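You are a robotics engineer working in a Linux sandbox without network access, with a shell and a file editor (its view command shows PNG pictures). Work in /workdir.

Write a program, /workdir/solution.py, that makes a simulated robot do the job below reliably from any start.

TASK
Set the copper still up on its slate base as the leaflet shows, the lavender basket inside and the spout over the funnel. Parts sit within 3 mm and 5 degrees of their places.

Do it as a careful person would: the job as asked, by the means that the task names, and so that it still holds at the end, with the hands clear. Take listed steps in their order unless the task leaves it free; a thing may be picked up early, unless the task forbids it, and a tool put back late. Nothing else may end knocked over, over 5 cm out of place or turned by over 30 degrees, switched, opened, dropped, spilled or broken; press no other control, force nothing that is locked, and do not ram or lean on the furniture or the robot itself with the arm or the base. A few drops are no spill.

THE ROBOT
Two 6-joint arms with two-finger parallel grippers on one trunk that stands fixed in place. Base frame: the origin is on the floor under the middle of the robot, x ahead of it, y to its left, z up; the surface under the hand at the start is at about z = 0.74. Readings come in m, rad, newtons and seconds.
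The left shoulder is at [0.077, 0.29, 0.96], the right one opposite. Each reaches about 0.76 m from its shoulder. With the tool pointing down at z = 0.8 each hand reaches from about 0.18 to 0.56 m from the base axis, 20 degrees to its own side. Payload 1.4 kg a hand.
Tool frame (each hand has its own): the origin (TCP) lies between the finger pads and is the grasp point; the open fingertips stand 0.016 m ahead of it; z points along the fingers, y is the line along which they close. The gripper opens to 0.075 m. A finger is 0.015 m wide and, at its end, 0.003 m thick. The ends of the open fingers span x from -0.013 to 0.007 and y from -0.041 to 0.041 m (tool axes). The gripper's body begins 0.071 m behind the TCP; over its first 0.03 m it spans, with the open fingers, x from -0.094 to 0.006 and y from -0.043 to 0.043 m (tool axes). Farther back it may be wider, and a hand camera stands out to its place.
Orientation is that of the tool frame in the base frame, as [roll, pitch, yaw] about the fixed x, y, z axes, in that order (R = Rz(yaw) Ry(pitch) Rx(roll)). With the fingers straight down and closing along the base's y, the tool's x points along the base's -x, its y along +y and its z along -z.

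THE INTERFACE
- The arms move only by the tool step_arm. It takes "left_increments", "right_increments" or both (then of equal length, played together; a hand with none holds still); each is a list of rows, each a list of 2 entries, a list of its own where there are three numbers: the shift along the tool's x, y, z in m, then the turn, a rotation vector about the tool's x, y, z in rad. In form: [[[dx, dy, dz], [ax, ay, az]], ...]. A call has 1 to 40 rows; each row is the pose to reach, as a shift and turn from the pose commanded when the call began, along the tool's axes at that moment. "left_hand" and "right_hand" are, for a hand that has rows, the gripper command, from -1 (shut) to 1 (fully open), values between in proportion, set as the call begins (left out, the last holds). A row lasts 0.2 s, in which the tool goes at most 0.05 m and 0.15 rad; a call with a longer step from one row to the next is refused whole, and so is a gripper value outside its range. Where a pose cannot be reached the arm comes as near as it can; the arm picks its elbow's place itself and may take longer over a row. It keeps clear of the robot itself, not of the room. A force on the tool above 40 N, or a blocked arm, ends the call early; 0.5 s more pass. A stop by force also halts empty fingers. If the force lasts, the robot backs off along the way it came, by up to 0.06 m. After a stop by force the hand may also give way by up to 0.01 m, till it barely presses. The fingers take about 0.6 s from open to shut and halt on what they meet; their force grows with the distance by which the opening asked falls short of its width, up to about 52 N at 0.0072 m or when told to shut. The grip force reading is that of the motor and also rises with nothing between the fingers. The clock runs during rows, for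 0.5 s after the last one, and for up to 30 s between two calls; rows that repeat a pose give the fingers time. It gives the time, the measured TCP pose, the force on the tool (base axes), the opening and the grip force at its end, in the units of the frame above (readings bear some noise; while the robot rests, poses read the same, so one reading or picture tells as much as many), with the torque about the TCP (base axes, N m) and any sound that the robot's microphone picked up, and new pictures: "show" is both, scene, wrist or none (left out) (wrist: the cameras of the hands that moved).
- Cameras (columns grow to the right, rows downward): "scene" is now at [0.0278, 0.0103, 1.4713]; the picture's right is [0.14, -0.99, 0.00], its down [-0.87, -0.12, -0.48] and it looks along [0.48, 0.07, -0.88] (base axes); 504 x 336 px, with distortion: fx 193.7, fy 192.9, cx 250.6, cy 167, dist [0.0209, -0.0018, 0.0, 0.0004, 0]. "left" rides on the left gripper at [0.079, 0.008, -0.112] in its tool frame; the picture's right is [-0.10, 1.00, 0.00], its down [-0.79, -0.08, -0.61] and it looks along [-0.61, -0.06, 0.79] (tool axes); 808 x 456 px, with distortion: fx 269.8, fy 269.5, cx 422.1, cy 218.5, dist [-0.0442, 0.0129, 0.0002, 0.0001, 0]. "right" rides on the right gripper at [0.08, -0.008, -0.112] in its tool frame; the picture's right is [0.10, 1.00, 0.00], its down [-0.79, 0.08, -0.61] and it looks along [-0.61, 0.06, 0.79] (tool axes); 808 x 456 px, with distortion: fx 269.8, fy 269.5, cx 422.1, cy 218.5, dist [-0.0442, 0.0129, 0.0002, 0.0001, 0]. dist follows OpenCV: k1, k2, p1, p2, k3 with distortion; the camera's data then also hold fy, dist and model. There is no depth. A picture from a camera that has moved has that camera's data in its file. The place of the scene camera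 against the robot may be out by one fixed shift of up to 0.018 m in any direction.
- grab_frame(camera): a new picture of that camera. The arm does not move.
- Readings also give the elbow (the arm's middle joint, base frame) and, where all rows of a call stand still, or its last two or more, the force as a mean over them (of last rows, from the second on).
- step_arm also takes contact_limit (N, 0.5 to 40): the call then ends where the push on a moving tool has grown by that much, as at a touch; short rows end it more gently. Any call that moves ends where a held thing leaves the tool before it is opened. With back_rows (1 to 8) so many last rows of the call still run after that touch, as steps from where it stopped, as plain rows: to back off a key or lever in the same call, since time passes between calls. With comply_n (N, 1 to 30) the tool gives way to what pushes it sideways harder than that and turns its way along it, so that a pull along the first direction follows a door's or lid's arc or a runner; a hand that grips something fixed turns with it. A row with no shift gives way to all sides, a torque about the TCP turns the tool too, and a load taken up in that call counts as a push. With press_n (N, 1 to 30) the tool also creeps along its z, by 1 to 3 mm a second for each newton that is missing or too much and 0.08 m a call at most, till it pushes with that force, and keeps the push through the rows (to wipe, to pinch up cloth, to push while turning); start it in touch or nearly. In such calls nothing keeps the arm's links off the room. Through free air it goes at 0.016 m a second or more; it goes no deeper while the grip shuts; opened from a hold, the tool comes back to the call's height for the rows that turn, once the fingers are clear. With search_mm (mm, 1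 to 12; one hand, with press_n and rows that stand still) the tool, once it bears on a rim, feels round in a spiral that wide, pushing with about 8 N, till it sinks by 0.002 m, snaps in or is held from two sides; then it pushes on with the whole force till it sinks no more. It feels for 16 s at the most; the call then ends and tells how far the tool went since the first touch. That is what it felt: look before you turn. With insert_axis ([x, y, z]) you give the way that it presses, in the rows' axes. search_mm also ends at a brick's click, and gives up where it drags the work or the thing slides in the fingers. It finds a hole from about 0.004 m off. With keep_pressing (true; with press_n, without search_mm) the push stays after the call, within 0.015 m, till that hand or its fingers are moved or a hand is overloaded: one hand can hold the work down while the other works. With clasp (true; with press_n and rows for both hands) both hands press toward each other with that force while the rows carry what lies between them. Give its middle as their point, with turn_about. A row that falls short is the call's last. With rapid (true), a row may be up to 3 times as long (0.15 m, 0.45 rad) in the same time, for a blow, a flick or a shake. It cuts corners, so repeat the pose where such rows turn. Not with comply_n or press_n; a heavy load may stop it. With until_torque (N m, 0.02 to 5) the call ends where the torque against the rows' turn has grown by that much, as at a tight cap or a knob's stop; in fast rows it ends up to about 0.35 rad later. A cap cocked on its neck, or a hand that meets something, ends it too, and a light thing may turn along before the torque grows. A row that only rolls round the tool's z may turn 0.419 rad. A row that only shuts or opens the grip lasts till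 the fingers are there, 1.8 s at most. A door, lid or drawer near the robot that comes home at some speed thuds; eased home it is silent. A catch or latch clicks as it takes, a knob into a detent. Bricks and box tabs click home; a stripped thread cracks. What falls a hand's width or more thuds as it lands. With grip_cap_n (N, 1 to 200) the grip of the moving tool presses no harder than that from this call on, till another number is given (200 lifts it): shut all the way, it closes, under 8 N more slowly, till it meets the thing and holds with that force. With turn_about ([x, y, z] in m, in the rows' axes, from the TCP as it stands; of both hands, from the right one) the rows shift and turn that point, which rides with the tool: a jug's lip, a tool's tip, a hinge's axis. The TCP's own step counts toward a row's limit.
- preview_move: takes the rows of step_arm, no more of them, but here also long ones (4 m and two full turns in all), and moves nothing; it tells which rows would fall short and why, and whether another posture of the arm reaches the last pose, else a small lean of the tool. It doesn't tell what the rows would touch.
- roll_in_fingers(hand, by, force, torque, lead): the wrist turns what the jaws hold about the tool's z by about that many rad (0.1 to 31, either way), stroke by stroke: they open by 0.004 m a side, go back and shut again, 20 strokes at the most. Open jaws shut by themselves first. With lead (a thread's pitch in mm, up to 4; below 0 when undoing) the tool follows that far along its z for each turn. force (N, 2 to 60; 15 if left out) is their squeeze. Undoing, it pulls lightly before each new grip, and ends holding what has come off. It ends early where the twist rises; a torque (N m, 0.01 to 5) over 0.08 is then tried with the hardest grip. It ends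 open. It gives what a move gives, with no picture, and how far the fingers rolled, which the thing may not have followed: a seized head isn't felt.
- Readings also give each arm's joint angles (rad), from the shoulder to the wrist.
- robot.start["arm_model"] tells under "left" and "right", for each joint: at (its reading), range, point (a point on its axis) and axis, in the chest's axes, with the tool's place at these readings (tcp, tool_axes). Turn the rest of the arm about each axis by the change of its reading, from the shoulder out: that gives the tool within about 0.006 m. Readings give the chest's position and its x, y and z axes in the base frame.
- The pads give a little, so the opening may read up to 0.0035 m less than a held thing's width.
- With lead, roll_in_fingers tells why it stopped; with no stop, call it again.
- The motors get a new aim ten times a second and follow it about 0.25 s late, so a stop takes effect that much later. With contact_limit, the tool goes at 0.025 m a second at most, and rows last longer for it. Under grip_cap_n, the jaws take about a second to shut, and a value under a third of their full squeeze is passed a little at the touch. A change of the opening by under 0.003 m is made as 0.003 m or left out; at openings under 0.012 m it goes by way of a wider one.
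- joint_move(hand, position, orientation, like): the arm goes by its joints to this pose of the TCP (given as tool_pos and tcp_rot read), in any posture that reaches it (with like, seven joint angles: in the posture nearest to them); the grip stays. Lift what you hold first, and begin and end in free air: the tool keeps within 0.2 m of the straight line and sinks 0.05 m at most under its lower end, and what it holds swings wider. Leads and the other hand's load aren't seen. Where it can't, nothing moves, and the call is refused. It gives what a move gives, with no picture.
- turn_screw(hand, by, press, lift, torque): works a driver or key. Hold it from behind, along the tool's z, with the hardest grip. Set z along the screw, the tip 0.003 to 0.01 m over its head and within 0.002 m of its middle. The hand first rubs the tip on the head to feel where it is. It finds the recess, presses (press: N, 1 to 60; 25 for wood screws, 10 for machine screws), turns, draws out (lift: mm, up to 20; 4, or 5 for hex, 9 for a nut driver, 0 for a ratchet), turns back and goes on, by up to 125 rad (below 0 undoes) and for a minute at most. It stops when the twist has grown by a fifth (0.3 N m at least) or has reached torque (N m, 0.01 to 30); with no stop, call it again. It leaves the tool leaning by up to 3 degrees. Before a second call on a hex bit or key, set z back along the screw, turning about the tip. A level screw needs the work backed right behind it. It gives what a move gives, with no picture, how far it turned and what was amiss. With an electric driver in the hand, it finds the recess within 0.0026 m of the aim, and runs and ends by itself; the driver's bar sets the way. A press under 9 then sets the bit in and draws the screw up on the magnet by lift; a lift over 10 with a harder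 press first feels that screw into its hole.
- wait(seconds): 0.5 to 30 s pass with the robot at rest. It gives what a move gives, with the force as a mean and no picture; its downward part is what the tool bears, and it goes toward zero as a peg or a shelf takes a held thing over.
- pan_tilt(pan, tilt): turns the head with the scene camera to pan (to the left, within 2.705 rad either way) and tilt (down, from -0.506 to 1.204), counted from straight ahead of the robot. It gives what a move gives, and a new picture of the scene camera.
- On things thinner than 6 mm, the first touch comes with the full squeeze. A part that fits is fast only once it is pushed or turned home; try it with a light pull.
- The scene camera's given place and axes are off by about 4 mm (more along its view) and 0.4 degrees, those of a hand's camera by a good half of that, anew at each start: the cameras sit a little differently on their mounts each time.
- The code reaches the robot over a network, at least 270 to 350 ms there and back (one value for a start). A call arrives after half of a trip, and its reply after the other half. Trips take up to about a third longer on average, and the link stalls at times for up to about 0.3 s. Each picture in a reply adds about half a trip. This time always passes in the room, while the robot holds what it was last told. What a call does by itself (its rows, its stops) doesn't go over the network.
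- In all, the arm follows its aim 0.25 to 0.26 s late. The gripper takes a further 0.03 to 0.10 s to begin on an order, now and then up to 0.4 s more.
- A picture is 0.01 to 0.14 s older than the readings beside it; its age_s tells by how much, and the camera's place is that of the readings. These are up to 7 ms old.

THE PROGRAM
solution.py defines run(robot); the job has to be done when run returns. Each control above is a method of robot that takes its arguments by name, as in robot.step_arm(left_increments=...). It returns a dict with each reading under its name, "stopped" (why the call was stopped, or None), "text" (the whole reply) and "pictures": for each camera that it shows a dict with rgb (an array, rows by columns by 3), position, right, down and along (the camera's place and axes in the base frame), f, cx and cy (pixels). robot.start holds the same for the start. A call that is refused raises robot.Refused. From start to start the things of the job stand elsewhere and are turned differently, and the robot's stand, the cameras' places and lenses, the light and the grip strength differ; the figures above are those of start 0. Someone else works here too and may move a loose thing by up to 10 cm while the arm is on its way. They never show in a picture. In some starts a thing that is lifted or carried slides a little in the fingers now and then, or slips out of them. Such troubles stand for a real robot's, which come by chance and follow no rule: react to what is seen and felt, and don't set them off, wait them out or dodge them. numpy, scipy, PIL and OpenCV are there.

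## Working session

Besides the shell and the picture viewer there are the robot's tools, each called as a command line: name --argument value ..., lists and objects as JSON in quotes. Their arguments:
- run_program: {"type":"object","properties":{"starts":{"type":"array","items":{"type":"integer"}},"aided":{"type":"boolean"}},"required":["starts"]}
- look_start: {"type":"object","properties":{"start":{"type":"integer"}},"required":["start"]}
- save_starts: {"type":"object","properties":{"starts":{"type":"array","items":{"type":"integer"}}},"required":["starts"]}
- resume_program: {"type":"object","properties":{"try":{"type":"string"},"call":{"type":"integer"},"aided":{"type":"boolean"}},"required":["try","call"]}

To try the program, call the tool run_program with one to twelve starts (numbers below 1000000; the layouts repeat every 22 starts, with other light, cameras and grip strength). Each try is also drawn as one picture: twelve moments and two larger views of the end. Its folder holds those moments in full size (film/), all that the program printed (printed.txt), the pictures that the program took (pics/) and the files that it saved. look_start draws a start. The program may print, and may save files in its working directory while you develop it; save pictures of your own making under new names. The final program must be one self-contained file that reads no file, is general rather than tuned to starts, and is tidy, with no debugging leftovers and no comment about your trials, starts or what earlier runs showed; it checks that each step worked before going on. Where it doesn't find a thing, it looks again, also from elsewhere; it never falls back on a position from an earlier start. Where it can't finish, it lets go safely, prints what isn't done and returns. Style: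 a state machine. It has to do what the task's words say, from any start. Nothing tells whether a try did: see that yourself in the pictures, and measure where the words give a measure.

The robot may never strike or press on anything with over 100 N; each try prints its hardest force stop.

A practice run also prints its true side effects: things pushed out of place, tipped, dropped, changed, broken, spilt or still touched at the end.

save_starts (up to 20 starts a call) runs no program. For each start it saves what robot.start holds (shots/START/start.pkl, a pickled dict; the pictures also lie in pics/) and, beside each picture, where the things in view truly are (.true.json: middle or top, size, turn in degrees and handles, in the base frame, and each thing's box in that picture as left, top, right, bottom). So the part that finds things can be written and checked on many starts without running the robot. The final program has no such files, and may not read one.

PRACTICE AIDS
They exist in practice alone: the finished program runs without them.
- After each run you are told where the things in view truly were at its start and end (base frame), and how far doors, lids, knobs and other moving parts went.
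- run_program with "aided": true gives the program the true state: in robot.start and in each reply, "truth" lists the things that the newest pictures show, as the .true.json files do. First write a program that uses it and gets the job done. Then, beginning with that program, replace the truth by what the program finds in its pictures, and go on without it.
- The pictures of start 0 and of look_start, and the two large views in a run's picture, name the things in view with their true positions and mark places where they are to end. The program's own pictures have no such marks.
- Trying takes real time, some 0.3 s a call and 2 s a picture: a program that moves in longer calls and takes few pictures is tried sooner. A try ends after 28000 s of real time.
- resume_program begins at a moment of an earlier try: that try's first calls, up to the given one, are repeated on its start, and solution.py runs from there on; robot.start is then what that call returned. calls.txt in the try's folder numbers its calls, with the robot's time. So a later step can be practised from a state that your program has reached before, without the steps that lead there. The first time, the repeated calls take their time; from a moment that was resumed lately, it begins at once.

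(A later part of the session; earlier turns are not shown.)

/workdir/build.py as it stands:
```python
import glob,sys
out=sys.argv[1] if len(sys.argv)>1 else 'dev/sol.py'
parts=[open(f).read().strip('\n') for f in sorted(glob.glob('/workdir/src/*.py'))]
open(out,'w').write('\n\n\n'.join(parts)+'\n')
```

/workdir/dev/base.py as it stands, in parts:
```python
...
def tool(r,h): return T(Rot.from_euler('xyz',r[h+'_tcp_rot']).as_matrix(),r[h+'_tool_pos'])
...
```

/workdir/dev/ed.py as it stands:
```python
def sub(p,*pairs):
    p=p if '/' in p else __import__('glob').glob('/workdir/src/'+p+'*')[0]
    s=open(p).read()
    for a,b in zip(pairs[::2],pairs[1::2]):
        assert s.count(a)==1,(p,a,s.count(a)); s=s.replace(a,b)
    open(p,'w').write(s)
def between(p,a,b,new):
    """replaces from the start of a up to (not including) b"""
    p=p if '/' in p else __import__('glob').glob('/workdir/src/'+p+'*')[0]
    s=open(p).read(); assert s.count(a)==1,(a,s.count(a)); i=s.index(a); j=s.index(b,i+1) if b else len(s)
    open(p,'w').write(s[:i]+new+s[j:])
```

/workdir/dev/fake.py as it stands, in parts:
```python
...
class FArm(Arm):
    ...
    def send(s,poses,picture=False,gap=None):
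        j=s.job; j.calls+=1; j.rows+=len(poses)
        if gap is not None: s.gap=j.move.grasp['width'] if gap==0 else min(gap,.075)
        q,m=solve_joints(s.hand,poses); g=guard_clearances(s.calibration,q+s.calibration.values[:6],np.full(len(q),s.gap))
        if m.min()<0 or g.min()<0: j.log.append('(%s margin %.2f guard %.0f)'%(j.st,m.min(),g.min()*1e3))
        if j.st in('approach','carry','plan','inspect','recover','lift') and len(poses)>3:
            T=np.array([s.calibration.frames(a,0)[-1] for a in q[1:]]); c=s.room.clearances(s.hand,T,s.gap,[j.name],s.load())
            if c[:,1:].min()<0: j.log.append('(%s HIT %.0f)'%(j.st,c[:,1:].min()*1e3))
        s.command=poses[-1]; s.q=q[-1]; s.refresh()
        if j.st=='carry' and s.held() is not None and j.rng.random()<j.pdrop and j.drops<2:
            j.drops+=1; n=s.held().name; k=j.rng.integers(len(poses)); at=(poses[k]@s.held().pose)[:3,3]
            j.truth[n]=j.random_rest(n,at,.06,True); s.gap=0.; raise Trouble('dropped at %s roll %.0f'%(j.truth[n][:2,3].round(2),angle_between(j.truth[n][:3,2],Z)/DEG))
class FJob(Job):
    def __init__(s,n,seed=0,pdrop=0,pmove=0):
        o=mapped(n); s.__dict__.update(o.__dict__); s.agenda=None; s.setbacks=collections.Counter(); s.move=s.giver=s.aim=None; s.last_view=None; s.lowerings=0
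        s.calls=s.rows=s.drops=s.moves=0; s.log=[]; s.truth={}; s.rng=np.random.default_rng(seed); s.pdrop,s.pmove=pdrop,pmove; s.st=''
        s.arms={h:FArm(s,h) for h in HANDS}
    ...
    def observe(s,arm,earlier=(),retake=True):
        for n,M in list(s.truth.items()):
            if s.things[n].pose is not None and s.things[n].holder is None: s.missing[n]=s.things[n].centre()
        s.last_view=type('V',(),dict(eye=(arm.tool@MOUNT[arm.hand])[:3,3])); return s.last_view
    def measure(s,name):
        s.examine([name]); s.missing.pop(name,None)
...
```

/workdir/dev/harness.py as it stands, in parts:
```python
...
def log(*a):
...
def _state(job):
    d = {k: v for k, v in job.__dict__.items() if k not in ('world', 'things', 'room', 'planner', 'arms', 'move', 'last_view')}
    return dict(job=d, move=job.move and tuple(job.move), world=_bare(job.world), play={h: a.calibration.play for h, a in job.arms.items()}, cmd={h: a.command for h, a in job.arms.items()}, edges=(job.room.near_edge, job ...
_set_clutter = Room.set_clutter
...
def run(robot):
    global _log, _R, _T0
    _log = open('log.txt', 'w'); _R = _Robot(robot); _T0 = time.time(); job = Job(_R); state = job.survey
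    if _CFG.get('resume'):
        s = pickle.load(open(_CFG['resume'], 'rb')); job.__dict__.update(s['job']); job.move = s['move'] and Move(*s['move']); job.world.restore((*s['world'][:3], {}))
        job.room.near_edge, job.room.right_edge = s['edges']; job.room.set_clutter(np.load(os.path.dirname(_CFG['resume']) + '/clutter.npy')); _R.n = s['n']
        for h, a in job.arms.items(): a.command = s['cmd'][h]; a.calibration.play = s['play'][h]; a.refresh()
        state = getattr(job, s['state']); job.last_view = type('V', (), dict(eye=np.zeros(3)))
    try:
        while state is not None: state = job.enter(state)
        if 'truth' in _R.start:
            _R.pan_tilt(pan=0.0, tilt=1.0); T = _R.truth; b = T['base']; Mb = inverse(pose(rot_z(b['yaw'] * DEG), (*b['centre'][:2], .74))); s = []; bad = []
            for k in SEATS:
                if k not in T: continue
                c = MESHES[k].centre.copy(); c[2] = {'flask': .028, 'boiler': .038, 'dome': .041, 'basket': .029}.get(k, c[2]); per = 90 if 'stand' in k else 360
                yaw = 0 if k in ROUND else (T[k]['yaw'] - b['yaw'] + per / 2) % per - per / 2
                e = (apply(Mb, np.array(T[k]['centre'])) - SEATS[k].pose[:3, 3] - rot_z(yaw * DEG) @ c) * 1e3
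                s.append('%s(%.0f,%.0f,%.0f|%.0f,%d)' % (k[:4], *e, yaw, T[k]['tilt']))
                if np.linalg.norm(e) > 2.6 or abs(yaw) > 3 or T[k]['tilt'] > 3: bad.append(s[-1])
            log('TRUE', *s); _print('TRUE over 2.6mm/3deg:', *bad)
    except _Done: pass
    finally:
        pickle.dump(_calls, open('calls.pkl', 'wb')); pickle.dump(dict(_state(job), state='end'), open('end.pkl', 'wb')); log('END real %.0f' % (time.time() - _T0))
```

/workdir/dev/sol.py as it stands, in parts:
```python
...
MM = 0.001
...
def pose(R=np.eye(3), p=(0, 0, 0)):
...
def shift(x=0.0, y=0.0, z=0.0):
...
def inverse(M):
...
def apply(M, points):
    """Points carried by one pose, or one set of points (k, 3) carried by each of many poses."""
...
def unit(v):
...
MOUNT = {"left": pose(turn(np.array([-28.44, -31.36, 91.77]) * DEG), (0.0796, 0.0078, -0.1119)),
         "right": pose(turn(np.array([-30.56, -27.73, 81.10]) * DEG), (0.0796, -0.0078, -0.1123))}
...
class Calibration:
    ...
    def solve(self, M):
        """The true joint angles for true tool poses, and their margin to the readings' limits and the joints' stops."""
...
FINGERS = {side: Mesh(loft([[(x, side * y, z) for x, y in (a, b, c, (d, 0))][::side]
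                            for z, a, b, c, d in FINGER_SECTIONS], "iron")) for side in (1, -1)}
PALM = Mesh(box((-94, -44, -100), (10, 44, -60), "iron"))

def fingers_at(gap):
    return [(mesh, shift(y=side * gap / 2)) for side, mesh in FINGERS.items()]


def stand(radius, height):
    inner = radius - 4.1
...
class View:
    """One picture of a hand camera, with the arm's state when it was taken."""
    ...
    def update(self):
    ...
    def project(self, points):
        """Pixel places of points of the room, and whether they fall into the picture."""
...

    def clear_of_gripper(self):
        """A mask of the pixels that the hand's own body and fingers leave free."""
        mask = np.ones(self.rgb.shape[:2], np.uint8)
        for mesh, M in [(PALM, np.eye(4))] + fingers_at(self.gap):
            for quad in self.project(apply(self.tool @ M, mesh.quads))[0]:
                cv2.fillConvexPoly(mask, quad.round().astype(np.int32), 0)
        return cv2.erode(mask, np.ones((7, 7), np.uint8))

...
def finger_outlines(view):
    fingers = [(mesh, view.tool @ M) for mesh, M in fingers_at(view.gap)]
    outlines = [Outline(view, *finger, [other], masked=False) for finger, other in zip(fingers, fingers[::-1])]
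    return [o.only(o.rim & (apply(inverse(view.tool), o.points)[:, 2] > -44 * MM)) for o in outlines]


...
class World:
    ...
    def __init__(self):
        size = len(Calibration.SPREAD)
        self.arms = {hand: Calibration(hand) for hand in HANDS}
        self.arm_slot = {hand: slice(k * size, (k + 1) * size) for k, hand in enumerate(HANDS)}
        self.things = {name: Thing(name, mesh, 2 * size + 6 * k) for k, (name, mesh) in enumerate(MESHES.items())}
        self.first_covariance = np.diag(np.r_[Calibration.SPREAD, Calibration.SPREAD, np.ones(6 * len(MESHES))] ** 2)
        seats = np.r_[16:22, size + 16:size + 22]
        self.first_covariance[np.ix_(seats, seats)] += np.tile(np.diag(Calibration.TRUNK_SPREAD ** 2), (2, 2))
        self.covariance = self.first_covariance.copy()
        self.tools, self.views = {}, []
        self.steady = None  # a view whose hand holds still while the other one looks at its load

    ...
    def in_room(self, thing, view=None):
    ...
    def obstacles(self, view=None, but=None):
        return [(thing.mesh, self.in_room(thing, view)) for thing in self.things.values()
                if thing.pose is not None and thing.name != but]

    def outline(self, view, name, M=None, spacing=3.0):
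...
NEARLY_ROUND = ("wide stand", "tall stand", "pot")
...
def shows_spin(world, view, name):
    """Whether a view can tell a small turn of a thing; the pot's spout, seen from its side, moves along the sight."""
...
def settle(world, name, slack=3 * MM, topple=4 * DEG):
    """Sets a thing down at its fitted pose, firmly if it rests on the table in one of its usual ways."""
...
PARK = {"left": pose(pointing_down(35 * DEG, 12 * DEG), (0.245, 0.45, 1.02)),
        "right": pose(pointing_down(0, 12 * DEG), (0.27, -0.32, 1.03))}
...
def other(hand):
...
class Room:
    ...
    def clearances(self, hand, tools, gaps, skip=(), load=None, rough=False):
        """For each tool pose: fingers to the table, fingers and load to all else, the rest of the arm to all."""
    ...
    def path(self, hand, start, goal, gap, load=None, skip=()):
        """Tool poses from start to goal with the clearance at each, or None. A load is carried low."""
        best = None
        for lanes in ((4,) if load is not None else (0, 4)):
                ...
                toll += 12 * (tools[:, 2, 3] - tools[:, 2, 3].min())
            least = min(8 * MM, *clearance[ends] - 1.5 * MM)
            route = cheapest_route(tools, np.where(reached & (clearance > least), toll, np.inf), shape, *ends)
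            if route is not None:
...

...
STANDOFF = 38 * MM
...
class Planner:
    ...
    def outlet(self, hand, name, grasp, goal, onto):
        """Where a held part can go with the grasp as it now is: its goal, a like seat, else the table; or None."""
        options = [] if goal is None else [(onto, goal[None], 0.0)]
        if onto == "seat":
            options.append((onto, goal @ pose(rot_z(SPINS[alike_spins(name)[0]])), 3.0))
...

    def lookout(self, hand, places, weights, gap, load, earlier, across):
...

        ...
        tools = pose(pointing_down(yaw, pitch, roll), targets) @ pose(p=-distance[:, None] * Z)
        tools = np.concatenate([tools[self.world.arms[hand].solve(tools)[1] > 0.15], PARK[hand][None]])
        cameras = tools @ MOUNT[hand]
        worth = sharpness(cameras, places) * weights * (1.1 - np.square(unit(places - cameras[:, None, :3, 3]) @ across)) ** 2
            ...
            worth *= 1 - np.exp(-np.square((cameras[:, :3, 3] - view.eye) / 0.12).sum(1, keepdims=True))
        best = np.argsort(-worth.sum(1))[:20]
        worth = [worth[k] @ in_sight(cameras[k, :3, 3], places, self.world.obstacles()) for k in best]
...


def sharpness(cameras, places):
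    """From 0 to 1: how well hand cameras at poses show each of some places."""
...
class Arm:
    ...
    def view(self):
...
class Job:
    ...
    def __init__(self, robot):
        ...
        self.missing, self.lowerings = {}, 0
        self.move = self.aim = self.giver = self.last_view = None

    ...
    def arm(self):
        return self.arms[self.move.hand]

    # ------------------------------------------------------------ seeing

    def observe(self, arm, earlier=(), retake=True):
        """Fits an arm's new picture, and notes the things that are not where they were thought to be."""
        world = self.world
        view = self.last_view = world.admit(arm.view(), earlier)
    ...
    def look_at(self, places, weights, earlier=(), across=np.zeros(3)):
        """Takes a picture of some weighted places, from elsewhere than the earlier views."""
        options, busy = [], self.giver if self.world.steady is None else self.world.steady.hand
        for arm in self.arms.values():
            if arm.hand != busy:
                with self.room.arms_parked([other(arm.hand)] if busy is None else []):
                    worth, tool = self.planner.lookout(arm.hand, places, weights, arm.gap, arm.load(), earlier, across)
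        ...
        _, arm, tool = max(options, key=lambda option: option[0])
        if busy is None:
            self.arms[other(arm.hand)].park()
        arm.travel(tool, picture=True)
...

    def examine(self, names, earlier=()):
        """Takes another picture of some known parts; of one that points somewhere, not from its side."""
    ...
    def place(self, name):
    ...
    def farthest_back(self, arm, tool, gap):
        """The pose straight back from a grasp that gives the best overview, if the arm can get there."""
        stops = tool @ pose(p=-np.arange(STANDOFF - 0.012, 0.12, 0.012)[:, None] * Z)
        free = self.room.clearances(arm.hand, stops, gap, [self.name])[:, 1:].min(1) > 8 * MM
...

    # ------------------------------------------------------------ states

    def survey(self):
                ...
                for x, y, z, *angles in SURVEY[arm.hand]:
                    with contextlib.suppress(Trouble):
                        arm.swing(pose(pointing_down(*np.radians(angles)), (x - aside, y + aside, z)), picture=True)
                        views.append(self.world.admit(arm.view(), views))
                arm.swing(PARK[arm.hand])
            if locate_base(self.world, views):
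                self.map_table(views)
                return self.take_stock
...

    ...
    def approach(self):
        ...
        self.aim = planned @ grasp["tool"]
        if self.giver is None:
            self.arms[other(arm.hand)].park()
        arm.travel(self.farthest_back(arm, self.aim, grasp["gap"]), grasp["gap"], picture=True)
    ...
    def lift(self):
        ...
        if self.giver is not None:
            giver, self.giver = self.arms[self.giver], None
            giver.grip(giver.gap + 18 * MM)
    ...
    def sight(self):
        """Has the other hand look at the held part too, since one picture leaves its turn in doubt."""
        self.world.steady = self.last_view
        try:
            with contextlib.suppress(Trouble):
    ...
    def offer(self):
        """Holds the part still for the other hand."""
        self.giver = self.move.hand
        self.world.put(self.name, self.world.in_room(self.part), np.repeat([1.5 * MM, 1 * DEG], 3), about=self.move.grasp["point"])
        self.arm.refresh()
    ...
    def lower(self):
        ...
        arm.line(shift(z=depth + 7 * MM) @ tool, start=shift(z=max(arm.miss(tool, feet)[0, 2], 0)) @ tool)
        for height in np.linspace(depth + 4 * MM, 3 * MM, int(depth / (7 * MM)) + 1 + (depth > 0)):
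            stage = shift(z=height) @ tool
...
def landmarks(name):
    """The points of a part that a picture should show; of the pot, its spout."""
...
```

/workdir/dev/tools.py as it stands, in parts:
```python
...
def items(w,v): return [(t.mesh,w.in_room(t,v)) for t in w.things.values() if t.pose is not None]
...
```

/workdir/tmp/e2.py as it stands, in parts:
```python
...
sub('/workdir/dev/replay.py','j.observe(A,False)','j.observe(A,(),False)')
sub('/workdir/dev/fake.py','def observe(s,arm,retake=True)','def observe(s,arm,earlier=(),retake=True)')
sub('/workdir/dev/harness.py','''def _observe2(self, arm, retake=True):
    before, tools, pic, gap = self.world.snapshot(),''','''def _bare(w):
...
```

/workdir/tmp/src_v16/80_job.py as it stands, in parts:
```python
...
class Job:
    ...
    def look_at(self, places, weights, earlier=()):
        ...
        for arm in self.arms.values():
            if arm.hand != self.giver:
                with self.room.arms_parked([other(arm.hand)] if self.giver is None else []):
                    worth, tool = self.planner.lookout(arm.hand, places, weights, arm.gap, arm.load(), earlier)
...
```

```bash
cd /workdir && cat > tmp/e1.py <<'EOF'
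from ed import *
between('80','        stops = tool @ pose(p=-np.arange(STANDOFF - 0.012','    # ------------------------------------------------------------ states','''        distances = STANDOFF + np.arange(-1, 7) * 12 * MM
        stops = tool @ pose(p=-np.outer(distances, Z))
        margin, clearance = arm.calibration.solve(stops)[1], self.room.clearances(arm.hand, stops, gap, [self.name])[:, 1:].min(1)
        free = np.where(distances > STANDOFF, (margin > 0.06) & (clearance > 8 * MM), margin > 0)
        return stops[max(np.cumprod(free).sum() - 1, 0)]

''')
sub('80','int(depth / (7 * MM)) + 1 + (depth > 0))','int(depth / (7 * MM)) + 2)',
'''        options, busy = [], self.giver if self.world.steady is None else self.world.steady.hand
''','''        options = []
''','if arm.hand != busy:','if arm.hand != self.giver:','[other(arm.hand)] if busy is None else []','[other(arm.hand)] if self.giver is None else []','''        if busy is None:
''','''        if self.giver is None:
''','self.move = self.aim = self.giver = self.last_view = None','self.move = self.aim = self.last_view = None',
'''        return self.arms[self.move.hand]
''','''        return self.arms[self.move.hand]

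    @property
    def giver(self):
        """The hand that holds the part still for the other one, or None."""
        return self.world.steady and self.world.steady.hand
''','giver, self.giver = self.arms[self.giver], None','giver, self.world.steady = self.arms[self.giver], None',
'        self.giver = self.move.hand\n','        self.world.steady = self.last_view\n',
'''        try:
            with contextlib.suppress(Trouble):
                self.examine([self.name], [self.last_view])
        finally:
            self.world.steady = None
''','''        with contextlib.suppress(Trouble):
            self.examine([self.name], [self.last_view])
        self.world.steady = None
''')
sub('40','''        return [(thing.mesh, self.in_room(thing, view)) for thing in self.things.values()
                if thing.pose is not None and thing.name != but]
''','''        hand = [] if self.steady in (None, view) else self.steady.gripper()
        return hand + [(thing.mesh, self.in_room(thing, view)) for thing in self.things.values()
                       if thing.pose is not None and thing.name != but]
''','''        for mesh, M in [(PALM, np.eye(4))] + fingers_at(self.gap):
            for quad in self.project(apply(self.tool @ M, mesh.quads))[0]:
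''','''        for mesh, M in self.gripper():
            for quad in self.project(apply(M, mesh.quads))[0]:
''','''    def clear_of_gripper(self):
''','''    def gripper(self):
        """The meshes of the hand's two fingers and its body, with their poses."""
        return [(mesh, self.tool @ shift(y=side * self.gap / 2)) for side, mesh in FINGERS.items()] + [(PALM, self.tool)]

    def clear_of_gripper(self):
''','''    fingers = [(mesh, view.tool @ M) for mesh, M in fingers_at(view.gap)]
''','''    fingers = view.gripper()[:2]
''','# a view whose hand holds still while the other one looks at its load','# a view whose hand holds still with its load while the other one moves')
sub('30','''

def fingers_at(gap):
    return [(mesh, shift(y=side * gap / 2)) for side, mesh in FINGERS.items()]
''','')
sub('dev/fake.py','s.move=s.giver=s.aim=None','s.move=s.aim=None',"s.last_view=type('V',(),dict(eye=(arm.tool@MOUNT[arm.hand])[:3,3])); return s.last_view","v=s.last_view=View.__new__(View); v.eye,v.hand,v.tool,v.gap=(arm.tool@MOUNT[arm.hand])[:3,3],arm.hand,arm.tool,arm.gap; return v",
"s.__dict__.update(o.__dict__);","s.__dict__.update(o.__dict__); s.__dict__.pop('giver',0); s.world.steady=None;", "'inspect','recover','lift')","'inspect','recover','lift','sight')")
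sub('dev/harness.py',"edges=(job.room.near_edge, job.room.right_edge), n=_R.n)","edges=(job.room.near_edge, job.room.right_edge), n=_R.n, giver=job.giver)",
"job.last_view = type('V', (), dict(eye=np.zeros(3)))","job.last_view = type('V', (), dict(eye=np.zeros(3))); job.__dict__.pop('giver', 0)\n        if s.get('giver'): v = job.world.steady = View.__new__(View); a = job.arms[s['giver']]; v.hand, v.tool, v.gap = a.hand, a.tool, a.gap")
EOF
./py tmp/e1.py && python build.py && grep -n "fingers_at" src/* dev/*.py | grep -v sol.py; cat dev/surveytest.py | head -30; (./fk 0 2 8 13 52 6:1:0.3:0.2 2>&1 | cut -c1-300)
```

```text
from tools import *
def offline_job():
    j=Job.__new__(Job); j.world=World(); j.things=j.world.things; j.room=Room(j.world); j.planner=Planner(j.world,j.room); j.arms={}; j.missing={}; return j
def test(key):
    j=offline_job(); w=j.world
    if key.isdigit(): n=int(key); V=survey(n,w); T=alltruth(n)
    else: n=int(key.split('start')[1]); V=run_views(key,w); T=truth(n)
    t0=time.time(); ok=locate_base(w,V); t1=time.time(); j.map_table(V); t2=time.time()
    R=rel_truth(T); B=inverse(w.things['base'].pose); s=''
    for k,t in w.things.items():
        if t.pose is None: s+=' MISSING %s'%k
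        elif k in R:
            e=(apply(B,t.centre())*1e3-R[k][0])
            if np.linalg.norm(e)>5: s+=' %s %s'%(k,e.round())
    print(key,ok,'%.0f+%.0fs'%(t1-t0,t2-t1),s,flush=True)
    pickle.dump(dict(world=bare(w),edges=(j.room.near_edge,j.room.right_edge),H=j.room.heights,plays=[v.play for v in V]),open(f'/workdir/tmp/map{n}.pkl','wb'))
def mapped(n):
    j=offline_job(); d=pickle.load(open(f'/workdir/tmp/map{n}.pkl','rb')); j.world.restore(d['world']); j.room.near_edge,j.room.right_edge=d['edges']; j.room.set_clutter(d['H'])
    for h in HANDS: j.room.set_arm(h,PARK[h],0.07); j.world.tools[h]=PARK[h]
    return j
if __name__=='__main__':
    for k in sys.argv[1:]: test(k)
2 197 calls 25s pot:rT12 !The still is set up.
0 196 calls 26s ther:rT13 !The still is set up.
8 189 calls 26s pipe:rA20 !The still is set up.
13 206 calls 39s pot:r7 (sight HIT -28) (sight HIT -21) pipe:rT12 ther:rT15 !The still is set up.
6:1:0.3:0.2 145 calls 15s moved to [0.48 0.21] !things are not as they were moved to [0.51 0.13] !things are not as they were !dropped at [ 0.34 -0.15] roll 59 !dropped at [ 0.34 -0.25] roll 90 !no grasp is within reach x10 !tall stand, pot, pipe, thermometer
52 189 calls 29s pipe:rA20 !The still is set up.
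```

```bash
cd /workdir && cat > tmp/e1.py <<'EOF'
from ed import *
sub('65','''        tools = np.concatenate([tools[self.world.arms[hand].solve(tools)[1] > 0.15], PARK[hand][None]])
''','''        tools = np.concatenate([PARK[hand][None], tools[self.world.arms[hand].solve(tools)[1] > 0.15]])
''','best = np.argsort(-worth.sum(1))[:20]','best = np.r_[0, np.argsort(-worth.sum(1))[:20]]')
sub('60','''            least = min(8 * MM, *clearance[ends] - 1.5 * MM)
''','''            least = min(8 * MM, clearance[ends[0]] - 1.5 * MM, max(clearance[ends[1]] - 1.5 * MM, -6 * MM))
''')
sub('dev/fake.py','''    def measure(s,name):''','''    def sight(s):
        r=super().sight(); v=s.last_view; P=apply(s.world.in_room(s.part),landmarks(s.name)); ray=unit(P.mean(0)-v.eye)
        s.log.append('(sight %s d%.2f side%.2f sharp%.2f)'%(s.name,np.linalg.norm(P.mean(0)-v.eye),abs(ray@s.place('pot')[:3,1]),sharpness((v.tool@MOUNT[v.hand])[None],P).mean())); return r
    def measure(s,name):''')
EOF
./py tmp/e1.py && python build.py && (./fk 0 1 2 3 4 5 6 7 8 10 > tmp/f1.txt 2>&1 & ./fk 11 12 13 14 15 16 17 18 19 20 21 31 > tmp/f2.txt 2>&1; wait; cat tmp/f1.txt tmp/f2.txt | cut -c1-300)
```

```text
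0 196 calls 49s (sight pot d0.22 side0.25 sharp0.84) (sight pipe d0.27 side0.20 sharp0.50) ther:rT13 !The still is set up.
1 181 calls 56s (sight pot d0.21 side0.19 sharp0.87) (sight pipe d0.32 side0.07 sharp0.42) ther:r7 !The still is set up.
2 197 calls 55s pot:rT12 (sight pot d0.21 side0.33 sharp0.91) (sight pipe d0.18 side0.17 sharp0.93) !The still is set up.
3 182 calls 55s (sight pot d0.40 side0.53 sharp0.24) (sight pipe d0.27 side0.00 sharp0.62) ther:l9 !The still is set up.
4 184 calls 49s funn:r10 (sight pot d0.29 side0.48 sharp0.47) (sight pipe d0.26 side0.22 sharp0.67) !The still is set up.
5 184 calls 53s (sight pot d0.28 side0.58 sharp0.53) (sight pipe d0.32 side0.15 sharp0.42) !The still is set up.
7 184 calls 53s (sight pot d0.42 side0.47 sharp0.23) (sight pipe d0.27 side0.14 sharp0.62) ther:r8 !The still is set up.
6 209 calls 68s pot:rT12 (sight pot d0.27 side0.55 sharp0.55) pipe:rT13 (sight pipe d0.23 side0.08 sharp0.73) !The still is set up.
8 189 calls 71s (sight pot d0.38 side0.59 sharp0.28) pipe:rA20 (sight pipe d0.42 side0.32 sharp0.24) !The still is set up.
10 201 calls 83s ther:lT14 (sight pot d0.27 side0.55 sharp0.55) pipe:rA13 (sight pipe d0.39 side0.15 sharp0.28) !The still is set up.
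12 193 calls 54s ther:rT20 (sight pot d0.27 side0.57 sharp0.55) (sight pipe d0.26 side0.19 sharp0.62) !The still is set up.
11 202 calls 69s pot:rT10 (sight pot d0.37 side0.47 sharp0.28) pipe:rA14 (sight pipe d0.37 side0.15 sharp0.31) !The still is set up.
13 205 calls 74s pot:r7 (sight pot d0.60 side0.49 sharp0.00) pipe:rT12 (sight pipe d0.28 side0.09 sharp0.59) ther:rT15 !The still is set up.
14 210 calls 98s pot:r8 (sight pot d0.33 side0.62 sharp0.37) (plan 33s) pipe:rT9 (sight pipe d0.22 side0.14 sharp0.76) ther:rT18 !The still is set up.
15 197 calls 65s ther:lT17 (sight pot d0.38 side0.46 sharp0.27) (sight pipe d0.26 side0.29 sharp0.67) !The still is set up.
17 192 calls 63s (sight pot d0.62 side0.40 sharp0.00) (sight pipe d0.28 side0.04 sharp0.57) ther:rT17 !The still is set up.
16 210 calls 96s (sight pot d0.21 side0.36 sharp0.87) (plan 28s) pipe:rT10 pipe:l8 (sight pipe d0.26 side0.26 sharp0.65) ther:rT18 !The still is set up.
19 189 calls 54s pot:r13 (sight pot d0.42 side0.73 sharp0.23) pipe:rA15 (sight pipe d0.28 side0.09 sharp0.44) !The still is set up.
18 215 calls 77s (take_stock 26s) funn:rT14 (lift HIT -2) (sight pot d0.27 side0.55 sharp0.53) pipe:rT9 (sight pipe d0.24 side0.23 sharp0.71) ther:r46 !The still is set up.
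20 204 calls 44s ther:lT18 (sight pot d0.35 side0.82 sharp0.33) pipe:rA12 (sight pipe d0.29 side0.24 sharp0.53) !The still is set up.
21 204 calls 33s pipe:lT47 (sight pot d0.36 side0.52 sharp0.31) pipe:lA13 (sight pipe d0.29 side0.33 sharp0.48) !The still is set up.
31 195 calls 23s pot:rT13 (sight pot d0.30 side0.51 sharp0.43) (sight pipe d0.26 side0.17 sharp0.62) !The still is set up.
```

```bash
cd /workdir && cat > tmp/e1.py <<'EOF'
from ed import *
between('50','def shows_spin(','def settle(','''def shows_spin(world, view, name):
    """Whether a view can tell a small turn of a thing; the pot's spout, seen from its side, moves along the sight."""
    sight = apply(inverse(world.in_room(world.things[name], view)), view.eye) - (0.06 * (name == "pot"), 0, 0.02)
    return name in NEARLY_ROUND and np.linalg.norm(sight) < 0.3 and (name != "pot" or abs(unit(sight)[1]) < 0.72)


''')
EOF
./py tmp/e1.py && ./mk '{}' && cat tmp/cfg.json
```

```text
{}
{}
```

run_program --starts '[66,75,82,71,73,79,85,87]' --aided true

```text
start 66: the program ran to its end; ended at 698 s after 294 calls; force stops 0; side effects: none; picture: runs/024_start66/film.png
truly, at the start (base frame, m): slate still base middle [0.45, 0.047, 0.753], turned 171.0 degrees; spirit burner middle [0.36, 0.202, 0.762], turned 77.0 degrees; wide iron stand middle [0.415, 0.466, 0.77], turned 68.0 degrees; copper boiler middle [0.576, 0.381, 0.778], turned -153.0 degrees; lavender basket middle [0.36, 0.326, 0.769], turned -141.0 degrees; onion dome middle [0.488, 0.221, 0.781], turned -79.0 degrees; small glass flask middle [0.4, -0.231, 0.768], turned 108.0 degrees; enamel funnel middle [0.31, -0.106, 0.763], turned -88.0 degrees; tall iron stand middle [0.315, -0.215, 0.785], turned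 -92.0 degrees; cooling pot middle [0.626, -0.247, 0.785], turned 143.0 degrees; swan neck pipe middle [0.51, -0.101, 0.786], turned -178.0 degrees; thermometer middle [0.463, -0.171, 0.749], turned -91.0 degrees; drilled oak block middle [0.442, -0.103, 0.762], turned -178.0 degrees; address label middle [0.36, 0.61, 0.815], turned -90.0 degrees; label feeder middle [0.386, 0.61, 0.777], turned -90.0 degrees; brown carton right bottom flap middle [0.338, 0.8, 0.744], turned to -0.0 degrees (shut 90.0, open 0.0)
truly, at the end (base frame, m): slate still base middle [0.45, 0.047, 0.753], turned 171.0 degrees; spirit burner middle [0.542, 0.031, 0.78], turned 67.0 degrees; wide iron stand middle [0.541, 0.031, 0.788], turned -10.0 degrees; copper boiler middle [0.541, 0.031, 0.848], turned -130.0 degrees; onion dome middle [0.542, 0.032, 0.913], turned -103.0 degrees; small glass flask middle [0.332, 0.067, 0.786], turned 144.0 degrees; enamel funnel middle [0.333, 0.066, 0.817], turned -69.0 degrees; tall iron stand middle [0.403, 0.055, 0.803], turned -99.0 degrees; cooling pot middle [0.387, 0.059, 0.885], turned 171.0 degrees; swan neck pipe middle [0.473, 0.044, 0.956], turned 170.0 degrees; thermometer middle [0.542, 0.033, 1.012], turned 136.0 degrees; address label middle [0.36, 0.61, 0.815], turned -90.0 degrees; label feeder middle [0.386, 0.61, 0.777], turned -90.0 degrees; drilled oak block middle [0.442, -0.103, 0.762], turned -178.0 degrees
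truly, parts that move: brown carton right bottom flap turns from 90 (shut) to 0 (open) degrees: -0 at the start, -0 to -0 on the way, -0 at the end; brown carton right top flap turns from 90 (shut) to 0 (open) degrees: -0 at the start, -0 to -0 on the way, -0 at the end; brown carton back bottom flap turns from 90 (shut) to 0 (open) degrees: 0 at the start, 0 to 0 on the way, 0 at the end
#63 boiler: the left arm was halted: stopped in row 7 (left hand): the held thing left the tool; the commanded pose is now the measured one
#101 basket: it is caught on the rim of its seat
#293 The still is set up.
TRUE over 2.6mm/3deg:

start 75: the program ran to its end; ended at 689 s after 293 calls; force stops 0; side effects: none; picture: runs/024_start75/film.png
truly, at the start (base frame, m): slate still base middle [0.455, -0.002, 0.753], turned -90.0 degrees; spirit burner middle [0.382, 0.234, 0.762], turned -60.0 degrees; wide iron stand middle [0.369, 0.373, 0.77], turned -176.0 degrees; copper boiler middle [0.535, 0.406, 0.778], turned -71.0 degrees; lavender basket middle [0.571, 0.022, 0.769], turned -11.0 degrees; onion dome middle [0.555, 0.226, 0.781], turned 103.0 degrees; small glass flask middle [0.436, -0.342, 0.768], turned 88.0 degrees; enamel funnel middle [0.61, -0.295, 0.757], turned -85.0 degrees; tall iron stand middle [0.322, -0.331, 0.785], turned -84.0 degrees; cooling pot middle [0.704, -0.256, 0.785], turned 83.0 degrees; swan neck pipe middle [0.535, -0.222, 0.786], turned 180.0 degrees; thermometer middle [0.304, -0.137, 0.749], turned -112.0 degrees; drilled oak block middle [0.468, -0.222, 0.762], turned -180.0 degrees
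truly, at the end (base frame, m): slate still base middle [0.455, -0.002, 0.753], turned -90.0 degrees; spirit burner middle [0.456, 0.089, 0.78], turned -75.0 degrees; wide iron stand middle [0.456, 0.09, 0.788], turned 180.0 degrees; copper boiler middle [0.456, 0.089, 0.848], turned -116.0 degrees; onion dome middle [0.456, 0.09, 0.913], turned 87.0 degrees; small glass flask middle [0.455, -0.121, 0.786], turned 118.0 degrees; enamel funnel middle [0.454, -0.121, 0.817], turned -55.0 degrees; tall iron stand middle [0.456, -0.049, 0.803], turned 0.0 degrees; cooling pot middle [0.456, -0.066, 0.885], turned -91.0 degrees; swan neck pipe middle [0.456, 0.02, 0.956], turned -90.0 degrees; thermometer middle [0.457, 0.09, 1.012], turned 123.0 degrees; address label middle [0.36, 0.51, 0.815], turned -90.0 degrees; label feeder middle [0.386, 0.51, 0.777], turned -90.0 degrees; drilled oak block middle [0.467, -0.222, 0.762], turned 180.0 degrees; brown carton right bottom flap middle [0.338, 0.7, 0.744], turned to -0.0 degrees (shut 90.0, open 0.0); brown carton back bottom flap middle [0.334, 0.735, 0.751], turned to 0.0 degrees (shut 90.0, open 0.0)
truly, parts that move: brown carton right bottom flap turns from 90 (shut) to 0 (open) degrees: -0 at the start, -0 to -0 on the way, -0 at the end; brown carton back bottom flap turns from 90 (shut) to 0 (open) degrees: 0 at the start, 0 to 0 on the way, 0 at the end; brown carton right top flap turns from 90 (shut) to 0 (open) degrees: -0 at the start, -0 to -0 on the way, -0 at the end; brown carton right wall turns from 90 (shut) to 0 (open) degrees: 2 at the start, 2 to 2 on the way, 2 at the end; brown carton back wall turns from 90 (shut) to 0 (open) degrees: 178 at the start, 178 to 178 on the way, 178 at the end
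#130 flask: things are not as they were
#292 The still is set up.
TRUE over 2.6mm/3deg:

start 82: the program ran to its end; ended at 725 s after 287 calls; force stops 0; side effects: none; picture: runs/024_start82/film.png
truly, at the start (base frame, m): slate still base middle [0.326, -0.011, 0.753], turned 89.0 degrees; spirit burner middle [0.466, -0.007, 0.762], turned -111.0 degrees; wide iron stand middle [0.31, 0.322, 0.77], turned -179.0 degrees; copper boiler middle [0.645, 0.354, 0.778], turned 120.0 degrees; lavender basket middle [0.288, 0.204, 0.769], turned 20.0 degrees; onion dome middle [0.482, 0.138, 0.781], turned 174.0 degrees; small glass flask middle [0.394, -0.307, 0.768], turned 91.0 degrees; enamel funnel middle [0.215, 0.004, 0.757], turned -152.0 degrees; tall iron stand middle [0.273, -0.387, 0.785], turned -128.0 degrees; cooling pot middle [0.491, -0.35, 0.785], turned 94.0 degrees; swan neck pipe middle [0.448, -0.229, 0.786], turned 179.0 degrees; thermometer middle [0.481, -0.14, 0.749], turned -89.0 degrees; drilled oak block middle [0.381, -0.228, 0.762], turned 179.0 degrees; leaflet middle [0.664, -0.071, 0.873], turned -91.0 degrees
truly, at the end (base frame, m): slate still base middle [0.326, -0.011, 0.753], turned 89.0 degrees; spirit burner middle [0.324, -0.105, 0.78], turned -127.0 degrees; wide iron stand middle [0.325, -0.104, 0.788], turned 89.0 degrees; copper boiler middle [0.325, -0.104, 0.848], turned 59.0 degrees; onion dome middle [0.325, -0.103, 0.913], turned 143.0 degrees; small glass flask middle [0.328, 0.109, 0.786], turned 151.0 degrees; enamel funnel middle [0.329, 0.109, 0.817], turned -123.0 degrees; tall iron stand middle [0.327, 0.037, 0.803], turned -91.0 degrees; cooling pot middle [0.328, 0.053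, 0.885], turned 89.0 degrees; swan neck pipe middle [0.327, -0.033, 0.956], turned 89.0 degrees; thermometer middle [0.326, -0.102, 1.012], turned 154.0 degrees; address label middle [0.26, 0.51, 0.815], turned -90.0 degrees; label feeder middle [0.286, 0.51, 0.777], turned -90.0 degrees; drilled oak block middle [0.381, -0.228, 0.762], turned 179.0 degrees; brown carton right bottom flap middle [0.238, 0.7, 0.744], turned to -0.0 degrees (shut 90.0, open 0.0); brown carton back bottom flap middle [0.234, 0.735, 0.751], turned to 0.0 degrees (shut 90.0, open 0.0)
truly, parts that move: brown carton back bottom flap turns from 90 (shut) to 0 (open) degrees: 0 at the start, 0 to 0 on the way, 0 at the end; brown carton back wall turns from 90 (shut) to 0 (open) degrees: 178 at the start, 178 to 178 on the way, 178 at the end; brown carton right bottom flap turns from 90 (shut) to 0 (open) degrees: -0 at the start, -0 to -0 on the way, -0 at the end; brown carton right top flap turns from 90 (shut) to 0 (open) degrees: -0 at the start, -0 to -0 on the way, -0 at the end; brown carton right wall turns from 90 (shut) to 0 (open) degrees: 2 at the start, 2 to 2 on the way, 2 at the end
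#286 The still is set up.
TRUE over 2.6mm/3deg:

start 71: the program ran to its end; ended at 631 s after 259 calls; force stops 0; side effects: none; picture: runs/024_start71/film.png
truly, at the start (base frame, m): slate still base middle [0.39, -0.042, 0.753], turned -93.0 degrees; spirit burner middle [0.443, 0.171, 0.762], turned 166.0 degrees; wide iron stand middle [0.374, 0.317, 0.77], turned 95.0 degrees; copper boiler middle [0.528, 0.329, 0.778], turned -62.0 degrees; lavender basket middle [0.56, 0.0, 0.769], turned -40.0 degrees; onion dome middle [0.556, 0.189, 0.781], turned -97.0 degrees; small glass flask middle [0.272, -0.108, 0.768], turned -105.0 degrees; enamel funnel middle [0.272, 0.11, 0.757], turned -24.0 degrees; tall iron stand middle [0.375, -0.374, 0.785], turned 16.0 degrees; cooling pot middle [0.571, -0.391, 0.785], turned 139.0 degrees; swan neck pipe middle [0.503, -0.269, 0.786], turned -180.0 degrees; thermometer middle [0.503, -0.146, 0.749], turned -176.0 degrees; drilled oak block middle [0.436, -0.269, 0.762], turned -180.0 degrees; leaflet middle [0.727, -0.08, 0.873], turned -91.0 degrees; address label middle [0.31, 0.46, 0.815], turned -90.0 degrees
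truly, at the end (base frame, m): slate still base middle [0.39, -0.042, 0.753], turned -93.0 degrees; spirit burner middle [0.394, 0.05, 0.78], turned 149.0 degrees; wide iron stand middle [0.394, 0.05, 0.788], turned 87.0 degrees; copper boiler middle [0.394, 0.05, 0.848], turned -94.0 degrees; onion dome middle [0.394, 0.051, 0.913], turned -114.0 degrees; small glass flask middle [0.385, -0.162, 0.786], turned -122.0 degrees; enamel funnel middle [0.385, -0.162, 0.817], turned -49.0 degrees; tall iron stand middle [0.389, -0.09, 0.803], turned 87.0 degrees; cooling pot middle [0.387, -0.106, 0.885], turned -94.0 degrees; swan neck pipe middle [0.391, -0.019, 0.956], turned -92.0 degrees; thermometer middle [0.394, 0.051, 1.012], turned 144.0 degrees; address label middle [0.31, 0.46, 0.815], turned -90.0 degrees; label feeder middle [0.336, 0.46, 0.777], turned -90.0 degrees; drilled oak block middle [0.436, -0.269, 0.762], turned -180.0 degrees; brown carton right bottom flap middle [0.288, 0.65, 0.744], turned to -0.0 degrees (shut 90.0, open 0.0); brown carton back bottom flap middle [0.284, 0.685, 0.751], turned to 0.0 degrees (shut 90.0, open 0.0)
truly, parts that move: brown carton right bottom flap turns from 90 (shut) to 0 (open) degrees: -0 at the start, -0 to -0 on the way, -0 at the end; brown carton back bottom flap turns from 90 (shut) to 0 (open) degrees: 0 at the start, 0 to 0 on the way, 0 at the end; brown carton right top flap turns from 90 (shut) to 0 (open) degrees: -0 at the start, -0 to -0 on the way, -0 at the end; brown carton right wall turns from 90 (shut) to 0 (open) degrees: 2 at the start, 2 to 2 on the way, 2 at the end; brown carton back wall turns from 90 (shut) to 0 (open) degrees: 178 at the start, 178 to 178 on the way, 178 at the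 end
#61 boiler: the left arm was halted: stopped in row 6 (left hand): the held thing left the tool; the commanded pose is now the measured one
#258 The still is set up.
TRUE over 2.6mm/3deg:

start 73: the program ran to its end; ended at 612 s after 253 calls; force stops 0; side effects: none; picture: runs/024_start73/film.png
truly, at the start (base frame, m): slate still base middle [0.301, 0.053, 0.753], turned -101.0 degrees; spirit burner middle [0.459, 0.13, 0.762], turned 159.0 degrees; wide iron stand middle [0.378, 0.399, 0.77], turned 178.0 degrees; copper boiler middle [0.536, 0.408, 0.778], turned -84.0 degrees; lavender basket middle [0.312, 0.296, 0.769], turned -103.0 degrees; onion dome middle [0.466, 0.271, 0.781], turned -81.0 degrees; small glass flask middle [0.351, -0.281, 0.768], turned -89.0 degrees; enamel funnel middle [0.483, 0.0, 0.757], turned 84.0 degrees; tall iron stand middle [0.245, -0.281, 0.785], turned -175.0 degrees; cooling pot middle [0.457, -0.274, 0.785], turned 173.0 degrees; swan neck pipe middle [0.435, -0.172, 0.786], turned 180.0 degrees; thermometer middle [0.459, -0.117, 0.749], turned -90.0 degrees; drilled oak block middle [0.368, -0.172, 0.762], turned -180.0 degrees; leaflet middle [0.662, -0.077, 0.873], turned -88.0 degrees; address label middle [0.26, 0.56, 0.815], turned -90.0 degrees
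truly, at the end (base frame, m): slate still base middle [0.301, 0.053, 0.753], turned -101.0 degrees; wide iron stand middle [0.319, 0.144, 0.788], turned 170.0 degrees; copper boiler middle [0.319, 0.143, 0.848], turned -125.0 degrees; onion dome middle [0.319, 0.144, 0.913], turned -107.0 degrees; small glass flask middle [0.279, -0.065, 0.786], turned -39.0 degrees; enamel funnel middle [0.278, -0.066, 0.817], turned 58.0 degrees; tall iron stand middle [0.293, 0.006, 0.803], turned 169.0 degrees; cooling pot middle [0.289, -0.01, 0.885], turned -101.0 degrees; swan neck pipe middle [0.305, 0.076, 0.956], turned -101.0 degrees; thermometer middle [0.318, 0.145, 1.012], turned -157.0 degrees; address label middle [0.26, 0.56, 0.815], turned -90.0 degrees; label feeder middle [0.286, 0.56, 0.777], turned -90.0 degrees; drilled oak block middle [0.367, -0.172, 0.762], turned 180.0 degrees; brown carton right bottom flap middle [0.238, 0.75, 0.744], turned to -0.0 degrees (shut 90.0, open 0.0); brown carton back bottom flap middle [0.234, 0.785, 0.751], turned to 0.0 degrees (shut 90.0, open 0.0); brown carton back wall middle [0.323, 0.785, 0.751], turned to 178.0 degrees (shut 90.0, open 0.0)
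truly, parts that move: brown carton back bottom flap turns from 90 (shut) to 0 (open) degrees: 0 at the start, 0 to 0 on the way, 0 at the end; brown carton right bottom flap turns from 90 (shut) to 0 (open) degrees: -0 at the start, -0 to -0 on the way, -0 at the end; brown carton right top flap turns from 90 (shut) to 0 (open) degrees: -0 at the start, -0 to -0 on the way, -0 at the end; brown carton right wall turns from 90 (shut) to 0 (open) degrees: 2 at the start, 2 to 2 on the way, 2 at the end; brown carton back wall turns from 90 (shut) to 0 (open) degrees: 178 at the start, 178 to 178 on the way, 178 at the end
#116 flask: things are not as they were
#252 The still is set up.
TRUE over 2.6mm/3deg:

start 79: the program ran to its end; ended at 691 s after 289 calls; force stops 0; side effects: none; picture: runs/024_start79/film.png
truly, at the start (base frame, m): slate still base middle [0.455, 0.048, 0.753], turned -90.0 degrees; spirit burner middle [0.583, 0.463, 0.762], turned -101.0 degrees; wide iron stand middle [0.382, 0.414, 0.77], turned -18.0 degrees; copper boiler middle [0.569, 0.329, 0.778], turned -61.0 degrees; lavender basket middle [0.314, 0.244, 0.769], turned 22.0 degrees; onion dome middle [0.589, 0.076, 0.781], turned -80.0 degrees; small glass flask middle [0.423, -0.313, 0.768], turned -102.0 degrees; enamel funnel middle [0.315, -0.128, 0.753], turned -30.0 degrees; tall iron stand middle [0.309, -0.272, 0.785], turned 75.0 degrees; cooling pot middle [0.604, -0.332, 0.785], turned -3.0 degrees; swan neck pipe middle [0.57, -0.158, 0.759], turned 80.0 degrees; thermometer middle [0.582, -0.045, 0.749], turned -40.0 degrees; address label middle [0.36, 0.56, 0.815], turned -90.0 degrees; label feeder middle [0.386, 0.56, 0.777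], turned -90.0 degrees; drilled oak block middle [0.467, -0.172, 0.762], turned -180.0 degrees; brown carton right bottom flap middle [0.338, 0.75, 0.744], turned to -0.0 degrees (shut 90.0, open 0.0)
truly, at the end (base frame, m): slate still base middle [0.455, 0.048, 0.753], turned -90.0 degrees; spirit burner middle [0.456, 0.139, 0.78], turned -146.0 degrees; wide iron stand middle [0.455, 0.141, 0.788], turned -90.0 degrees; copper boiler middle [0.456, 0.14, 0.848], turned -76.0 degrees; onion dome middle [0.457, 0.14, 0.913], turned -81.0 degrees; small glass flask middle [0.455, -0.071, 0.786], turned -71.0 degrees; enamel funnel middle [0.456, -0.071, 0.817], turned -76.0 degrees; tall iron stand middle [0.455, 0.0, 0.803], turned 90.0 degrees; cooling pot middle [0.455, -0.017, 0.885], turned -90.0 degrees; swan neck pipe middle [0.457, 0.07, 0.956], turned -91.0 degrees; thermometer middle [0.458, 0.14, 1.012], turned 78.0 degrees; address label middle [0.36, 0.56, 0.815], turned -90.0 degrees; label feeder middle [0.386, 0.56, 0.777], turned -90.0 degrees; drilled oak block middle [0.467, -0.172, 0.762], turned -180.0 degrees; brown carton right bottom flap middle [0.338, 0.75, 0.744], turned to -0.0 degrees (shut 90.0, open 0.0); brown carton back bottom flap middle [0.334, 0.785, 0.751], turned to 0.0 degrees (shut 90.0, open 0.0)
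truly, parts that move: brown carton right bottom flap turns from 90 (shut) to 0 (open) degrees: -0 at the start, -0 to -0 on the way, -0 at the end; brown carton right top flap turns from 90 (shut) to 0 (open) degrees: -0 at the start, -0 to -0 on the way, -0 at the end; brown carton right wall turns from 90 (shut) to 0 (open) degrees: 2 at the start, 2 to 2 on the way, 2 at the end; brown carton back bottom flap turns from 90 (shut) to 0 (open) degrees: 0 at the start, 0 to 0 on the way, 0 at the end
#288 The still is set up.
TRUE over 2.6mm/3deg: pipe(1,3,-0|-1,0) ther(0,3,0|0,0)

start 85: the program ran to its end; ended at 632 s after 266 calls; force stops 0; side effects: none; picture: runs/024_start85/film.png
truly, at the start (base frame, m): slate still base middle [0.45, -0.007, 0.753], turned -89.0 degrees; spirit burner middle [0.338, 0.205, 0.762], turned -36.0 degrees; wide iron stand middle [0.384, 0.343, 0.77], turned -91.0 degrees; copper boiler middle [0.545, 0.288, 0.778], turned 101.0 degrees; lavender basket middle [0.609, 0.168, 0.769], turned 129.0 degrees; onion dome middle [0.585, 0.058, 0.781], turned 1.0 degrees; small glass flask middle [0.325, -0.161, 0.768], turned -42.0 degrees; enamel funnel middle [0.323, -0.238, 0.763], turned -89.0 degrees; tall iron stand middle [0.388, -0.334, 0.785], turned 95.0 degrees; cooling pot middle [0.702, -0.25, 0.785], turned 0.0 degrees; swan neck pipe middle [0.616, -0.092, 0.75], turned 105.0 degrees; thermometer middle [0.319, -0.067, 0.749], turned -135.0 degrees; drilled oak block middle [0.455, -0.237, 0.762], turned -179.0 degrees; address label middle [0.36, 0.51, 0.815], turned -90.0 degrees
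truly, at the end (base frame, m): slate still base middle [0.45, -0.007, 0.753], turned -89.0 degrees; spirit burner middle [0.448, 0.084, 0.78], turned -49.0 degrees; wide iron stand middle [0.449, 0.085, 0.788], turned -88.0 degrees; copper boiler middle [0.449, 0.085, 0.848], turned 87.0 degrees; onion dome middle [0.448, 0.085, 0.913], turned 8.0 degrees; small glass flask middle [0.454, -0.127, 0.786], turned -41.0 degrees; enamel funnel middle [0.454, -0.127, 0.817], turned -87.0 degrees; tall iron stand middle [0.452, -0.055, 0.803], turned 91.0 degrees; cooling pot middle [0.452, -0.071, 0.885], turned -88.0 degrees; swan neck pipe middle [0.45, 0.016, 0.956], turned -89.0 degrees; thermometer middle [0.449, 0.086, 1.012], turned 110.0 degrees; address label middle [0.36, 0.51, 0.815], turned -90.0 degrees; label feeder middle [0.386, 0.51, 0.777], turned -90.0 degrees; drilled oak block middle [0.455, -0.237, 0.762], turned -179.0 degrees; brown carton right bottom flap middle [0.338, 0.7, 0.744], turned to -0.0 degrees (shut 90.0, open 0.0); brown carton back bottom flap middle [0.334, 0.735, 0.751], turned to 0.0 degrees (shut 90.0, open 0.0)
truly, parts that move: brown carton back bottom flap turns from 90 (shut) to 0 (open) degrees: 0 at the start, 0 to 0 on the way, 0 at the end; brown carton right bottom flap turns from 90 (shut) to 0 (open) degrees: -0 at the start, -0 to -0 on the way, -0 at the end; brown carton right top flap turns from 90 (shut) to 0 (open) degrees: -0 at the start, -0 to -0 on the way, -0 at the end; brown carton right wall turns from 90 (shut) to 0 (open) degrees: 2 at the start, 2 to 2 on the way, 2 at the end; brown carton back wall turns from 90 (shut) to 0 (open) degrees: 178 at the start, 178 to 178 on the way, 178 at the end
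#60 boiler: things are not as they were
#265 The still is set up.
TRUE over 2.6mm/3deg:

start 87: the program ran to its end; ended at 654 s after 268 calls; force stops 0; side effects: none; picture: runs/024_start87/film.png
truly, at the start (base frame, m): slate still base middle [0.512, 0.06, 0.753], turned -91.0 degrees; spirit burner middle [0.431, 0.279, 0.762], turned 22.0 degrees; wide iron stand middle [0.454, 0.409, 0.77], turned 9.0 degrees; copper boiler middle [0.637, 0.411, 0.778], turned -16.0 degrees; lavender basket middle [0.365, 0.192, 0.769], turned 42.0 degrees; onion dome middle [0.648, 0.277, 0.781], turned 86.0 degrees; small glass flask middle [0.551, -0.293, 0.768], turned 37.0 degrees; enamel funnel middle [0.401, 0.005, 0.757], turned 94.0 degrees; tall iron stand middle [0.396, -0.278, 0.785], turned -94.0 degrees; cooling pot middle [0.751, -0.257, 0.785], turned -86.0 degrees; swan neck pipe middle [0.655, 0.051, 0.75], turned 92.0 degrees; thermometer middle [0.364, -0.099, 0.749], turned -96.0 degrees; address label middle [0.41, 0.56, 0.815], turned -90.0 degrees; label feeder middle [0.436, 0.56, 0.777], turned -90.0 degrees; drilled oak block middle [0.518, -0.172, 0.762], turned -180.0 degrees; brown carton right bottom flap middle [0.388, 0.75, 0.744], turned to -0.0 degrees (shut 90.0, open 0.0)
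truly, at the end (base frame, m): slate still base middle [0.512, 0.06, 0.753], turned -91.0 degrees; spirit burner middle [0.513, 0.152, 0.78], turned 7.0 degrees; wide iron stand middle [0.513, 0.152, 0.788], turned -1.0 degrees; copper boiler middle [0.514, 0.152, 0.848], turned -47.0 degrees; onion dome middle [0.514, 0.151, 0.913], turned 69.0 degrees; small glass flask middle [0.51, -0.059, 0.786], turned 66.0 degrees; enamel funnel middle [0.511, -0.06, 0.817], turned 79.0 degrees; tall iron stand middle [0.512, 0.013, 0.803], turned -91.0 degrees; cooling pot middle [0.512, -0.003, 0.885], turned -92.0 degrees; swan neck pipe middle [0.666, 0.051, 0.75], turned 93.0 degrees; thermometer middle [0.364, -0.099, 0.749], turned -96.0 degrees; address label middle [0.41, 0.56, 0.815], turned -90.0 degrees; label feeder middle [0.436, 0.56, 0.777], turned -90.0 degrees; drilled oak block middle [0.518, -0.172, 0.762], turned -180.0 degrees
truly, parts that move: brown carton right bottom flap turns from 90 (shut) to 0 (open) degrees: -0 at the start, -0 to -0 on the way, -0 at the end; brown carton right wall turns from 90 (shut) to 0 (open) degrees: 2 at the start, 2 to 2 on the way, 2 at the end; brown carton back bottom flap turns from 90 (shut) to 0 (open) degrees: 0 at the start, 0 to 0 on the way, 0 at the end; brown carton back wall turns from 90 (shut) to 0 (open) degrees: 178 at the start, 178 to 178 on the way, 178 at the end; brown carton right top flap turns from 90 (shut) to 0 (open) degrees: -0 at the start, -0 to -0 on the way, -0 at the end
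#62 pipe: the fingers met something
#70 pipe: the fingers met something
#78 pipe: the fingers met something
#233 pot: it does not sit in its place
#257 pipe: no grasp is within reach
#259 pipe: no grasp is within reach
#261 pipe: no grasp is within reach
#262 pipe: no grasp is within reach
#263 pipe: no grasp is within reach
#264 pipe: no grasp is within reach
#265 pipe: no grasp is within reach
#266 pipe: no grasp is within reach
#267 Not done: pipe, thermometer
TRUE over 2.6mm/3deg: pipe(169,159,-206|-176,91) ther(254,-145,-263|0,96)
```

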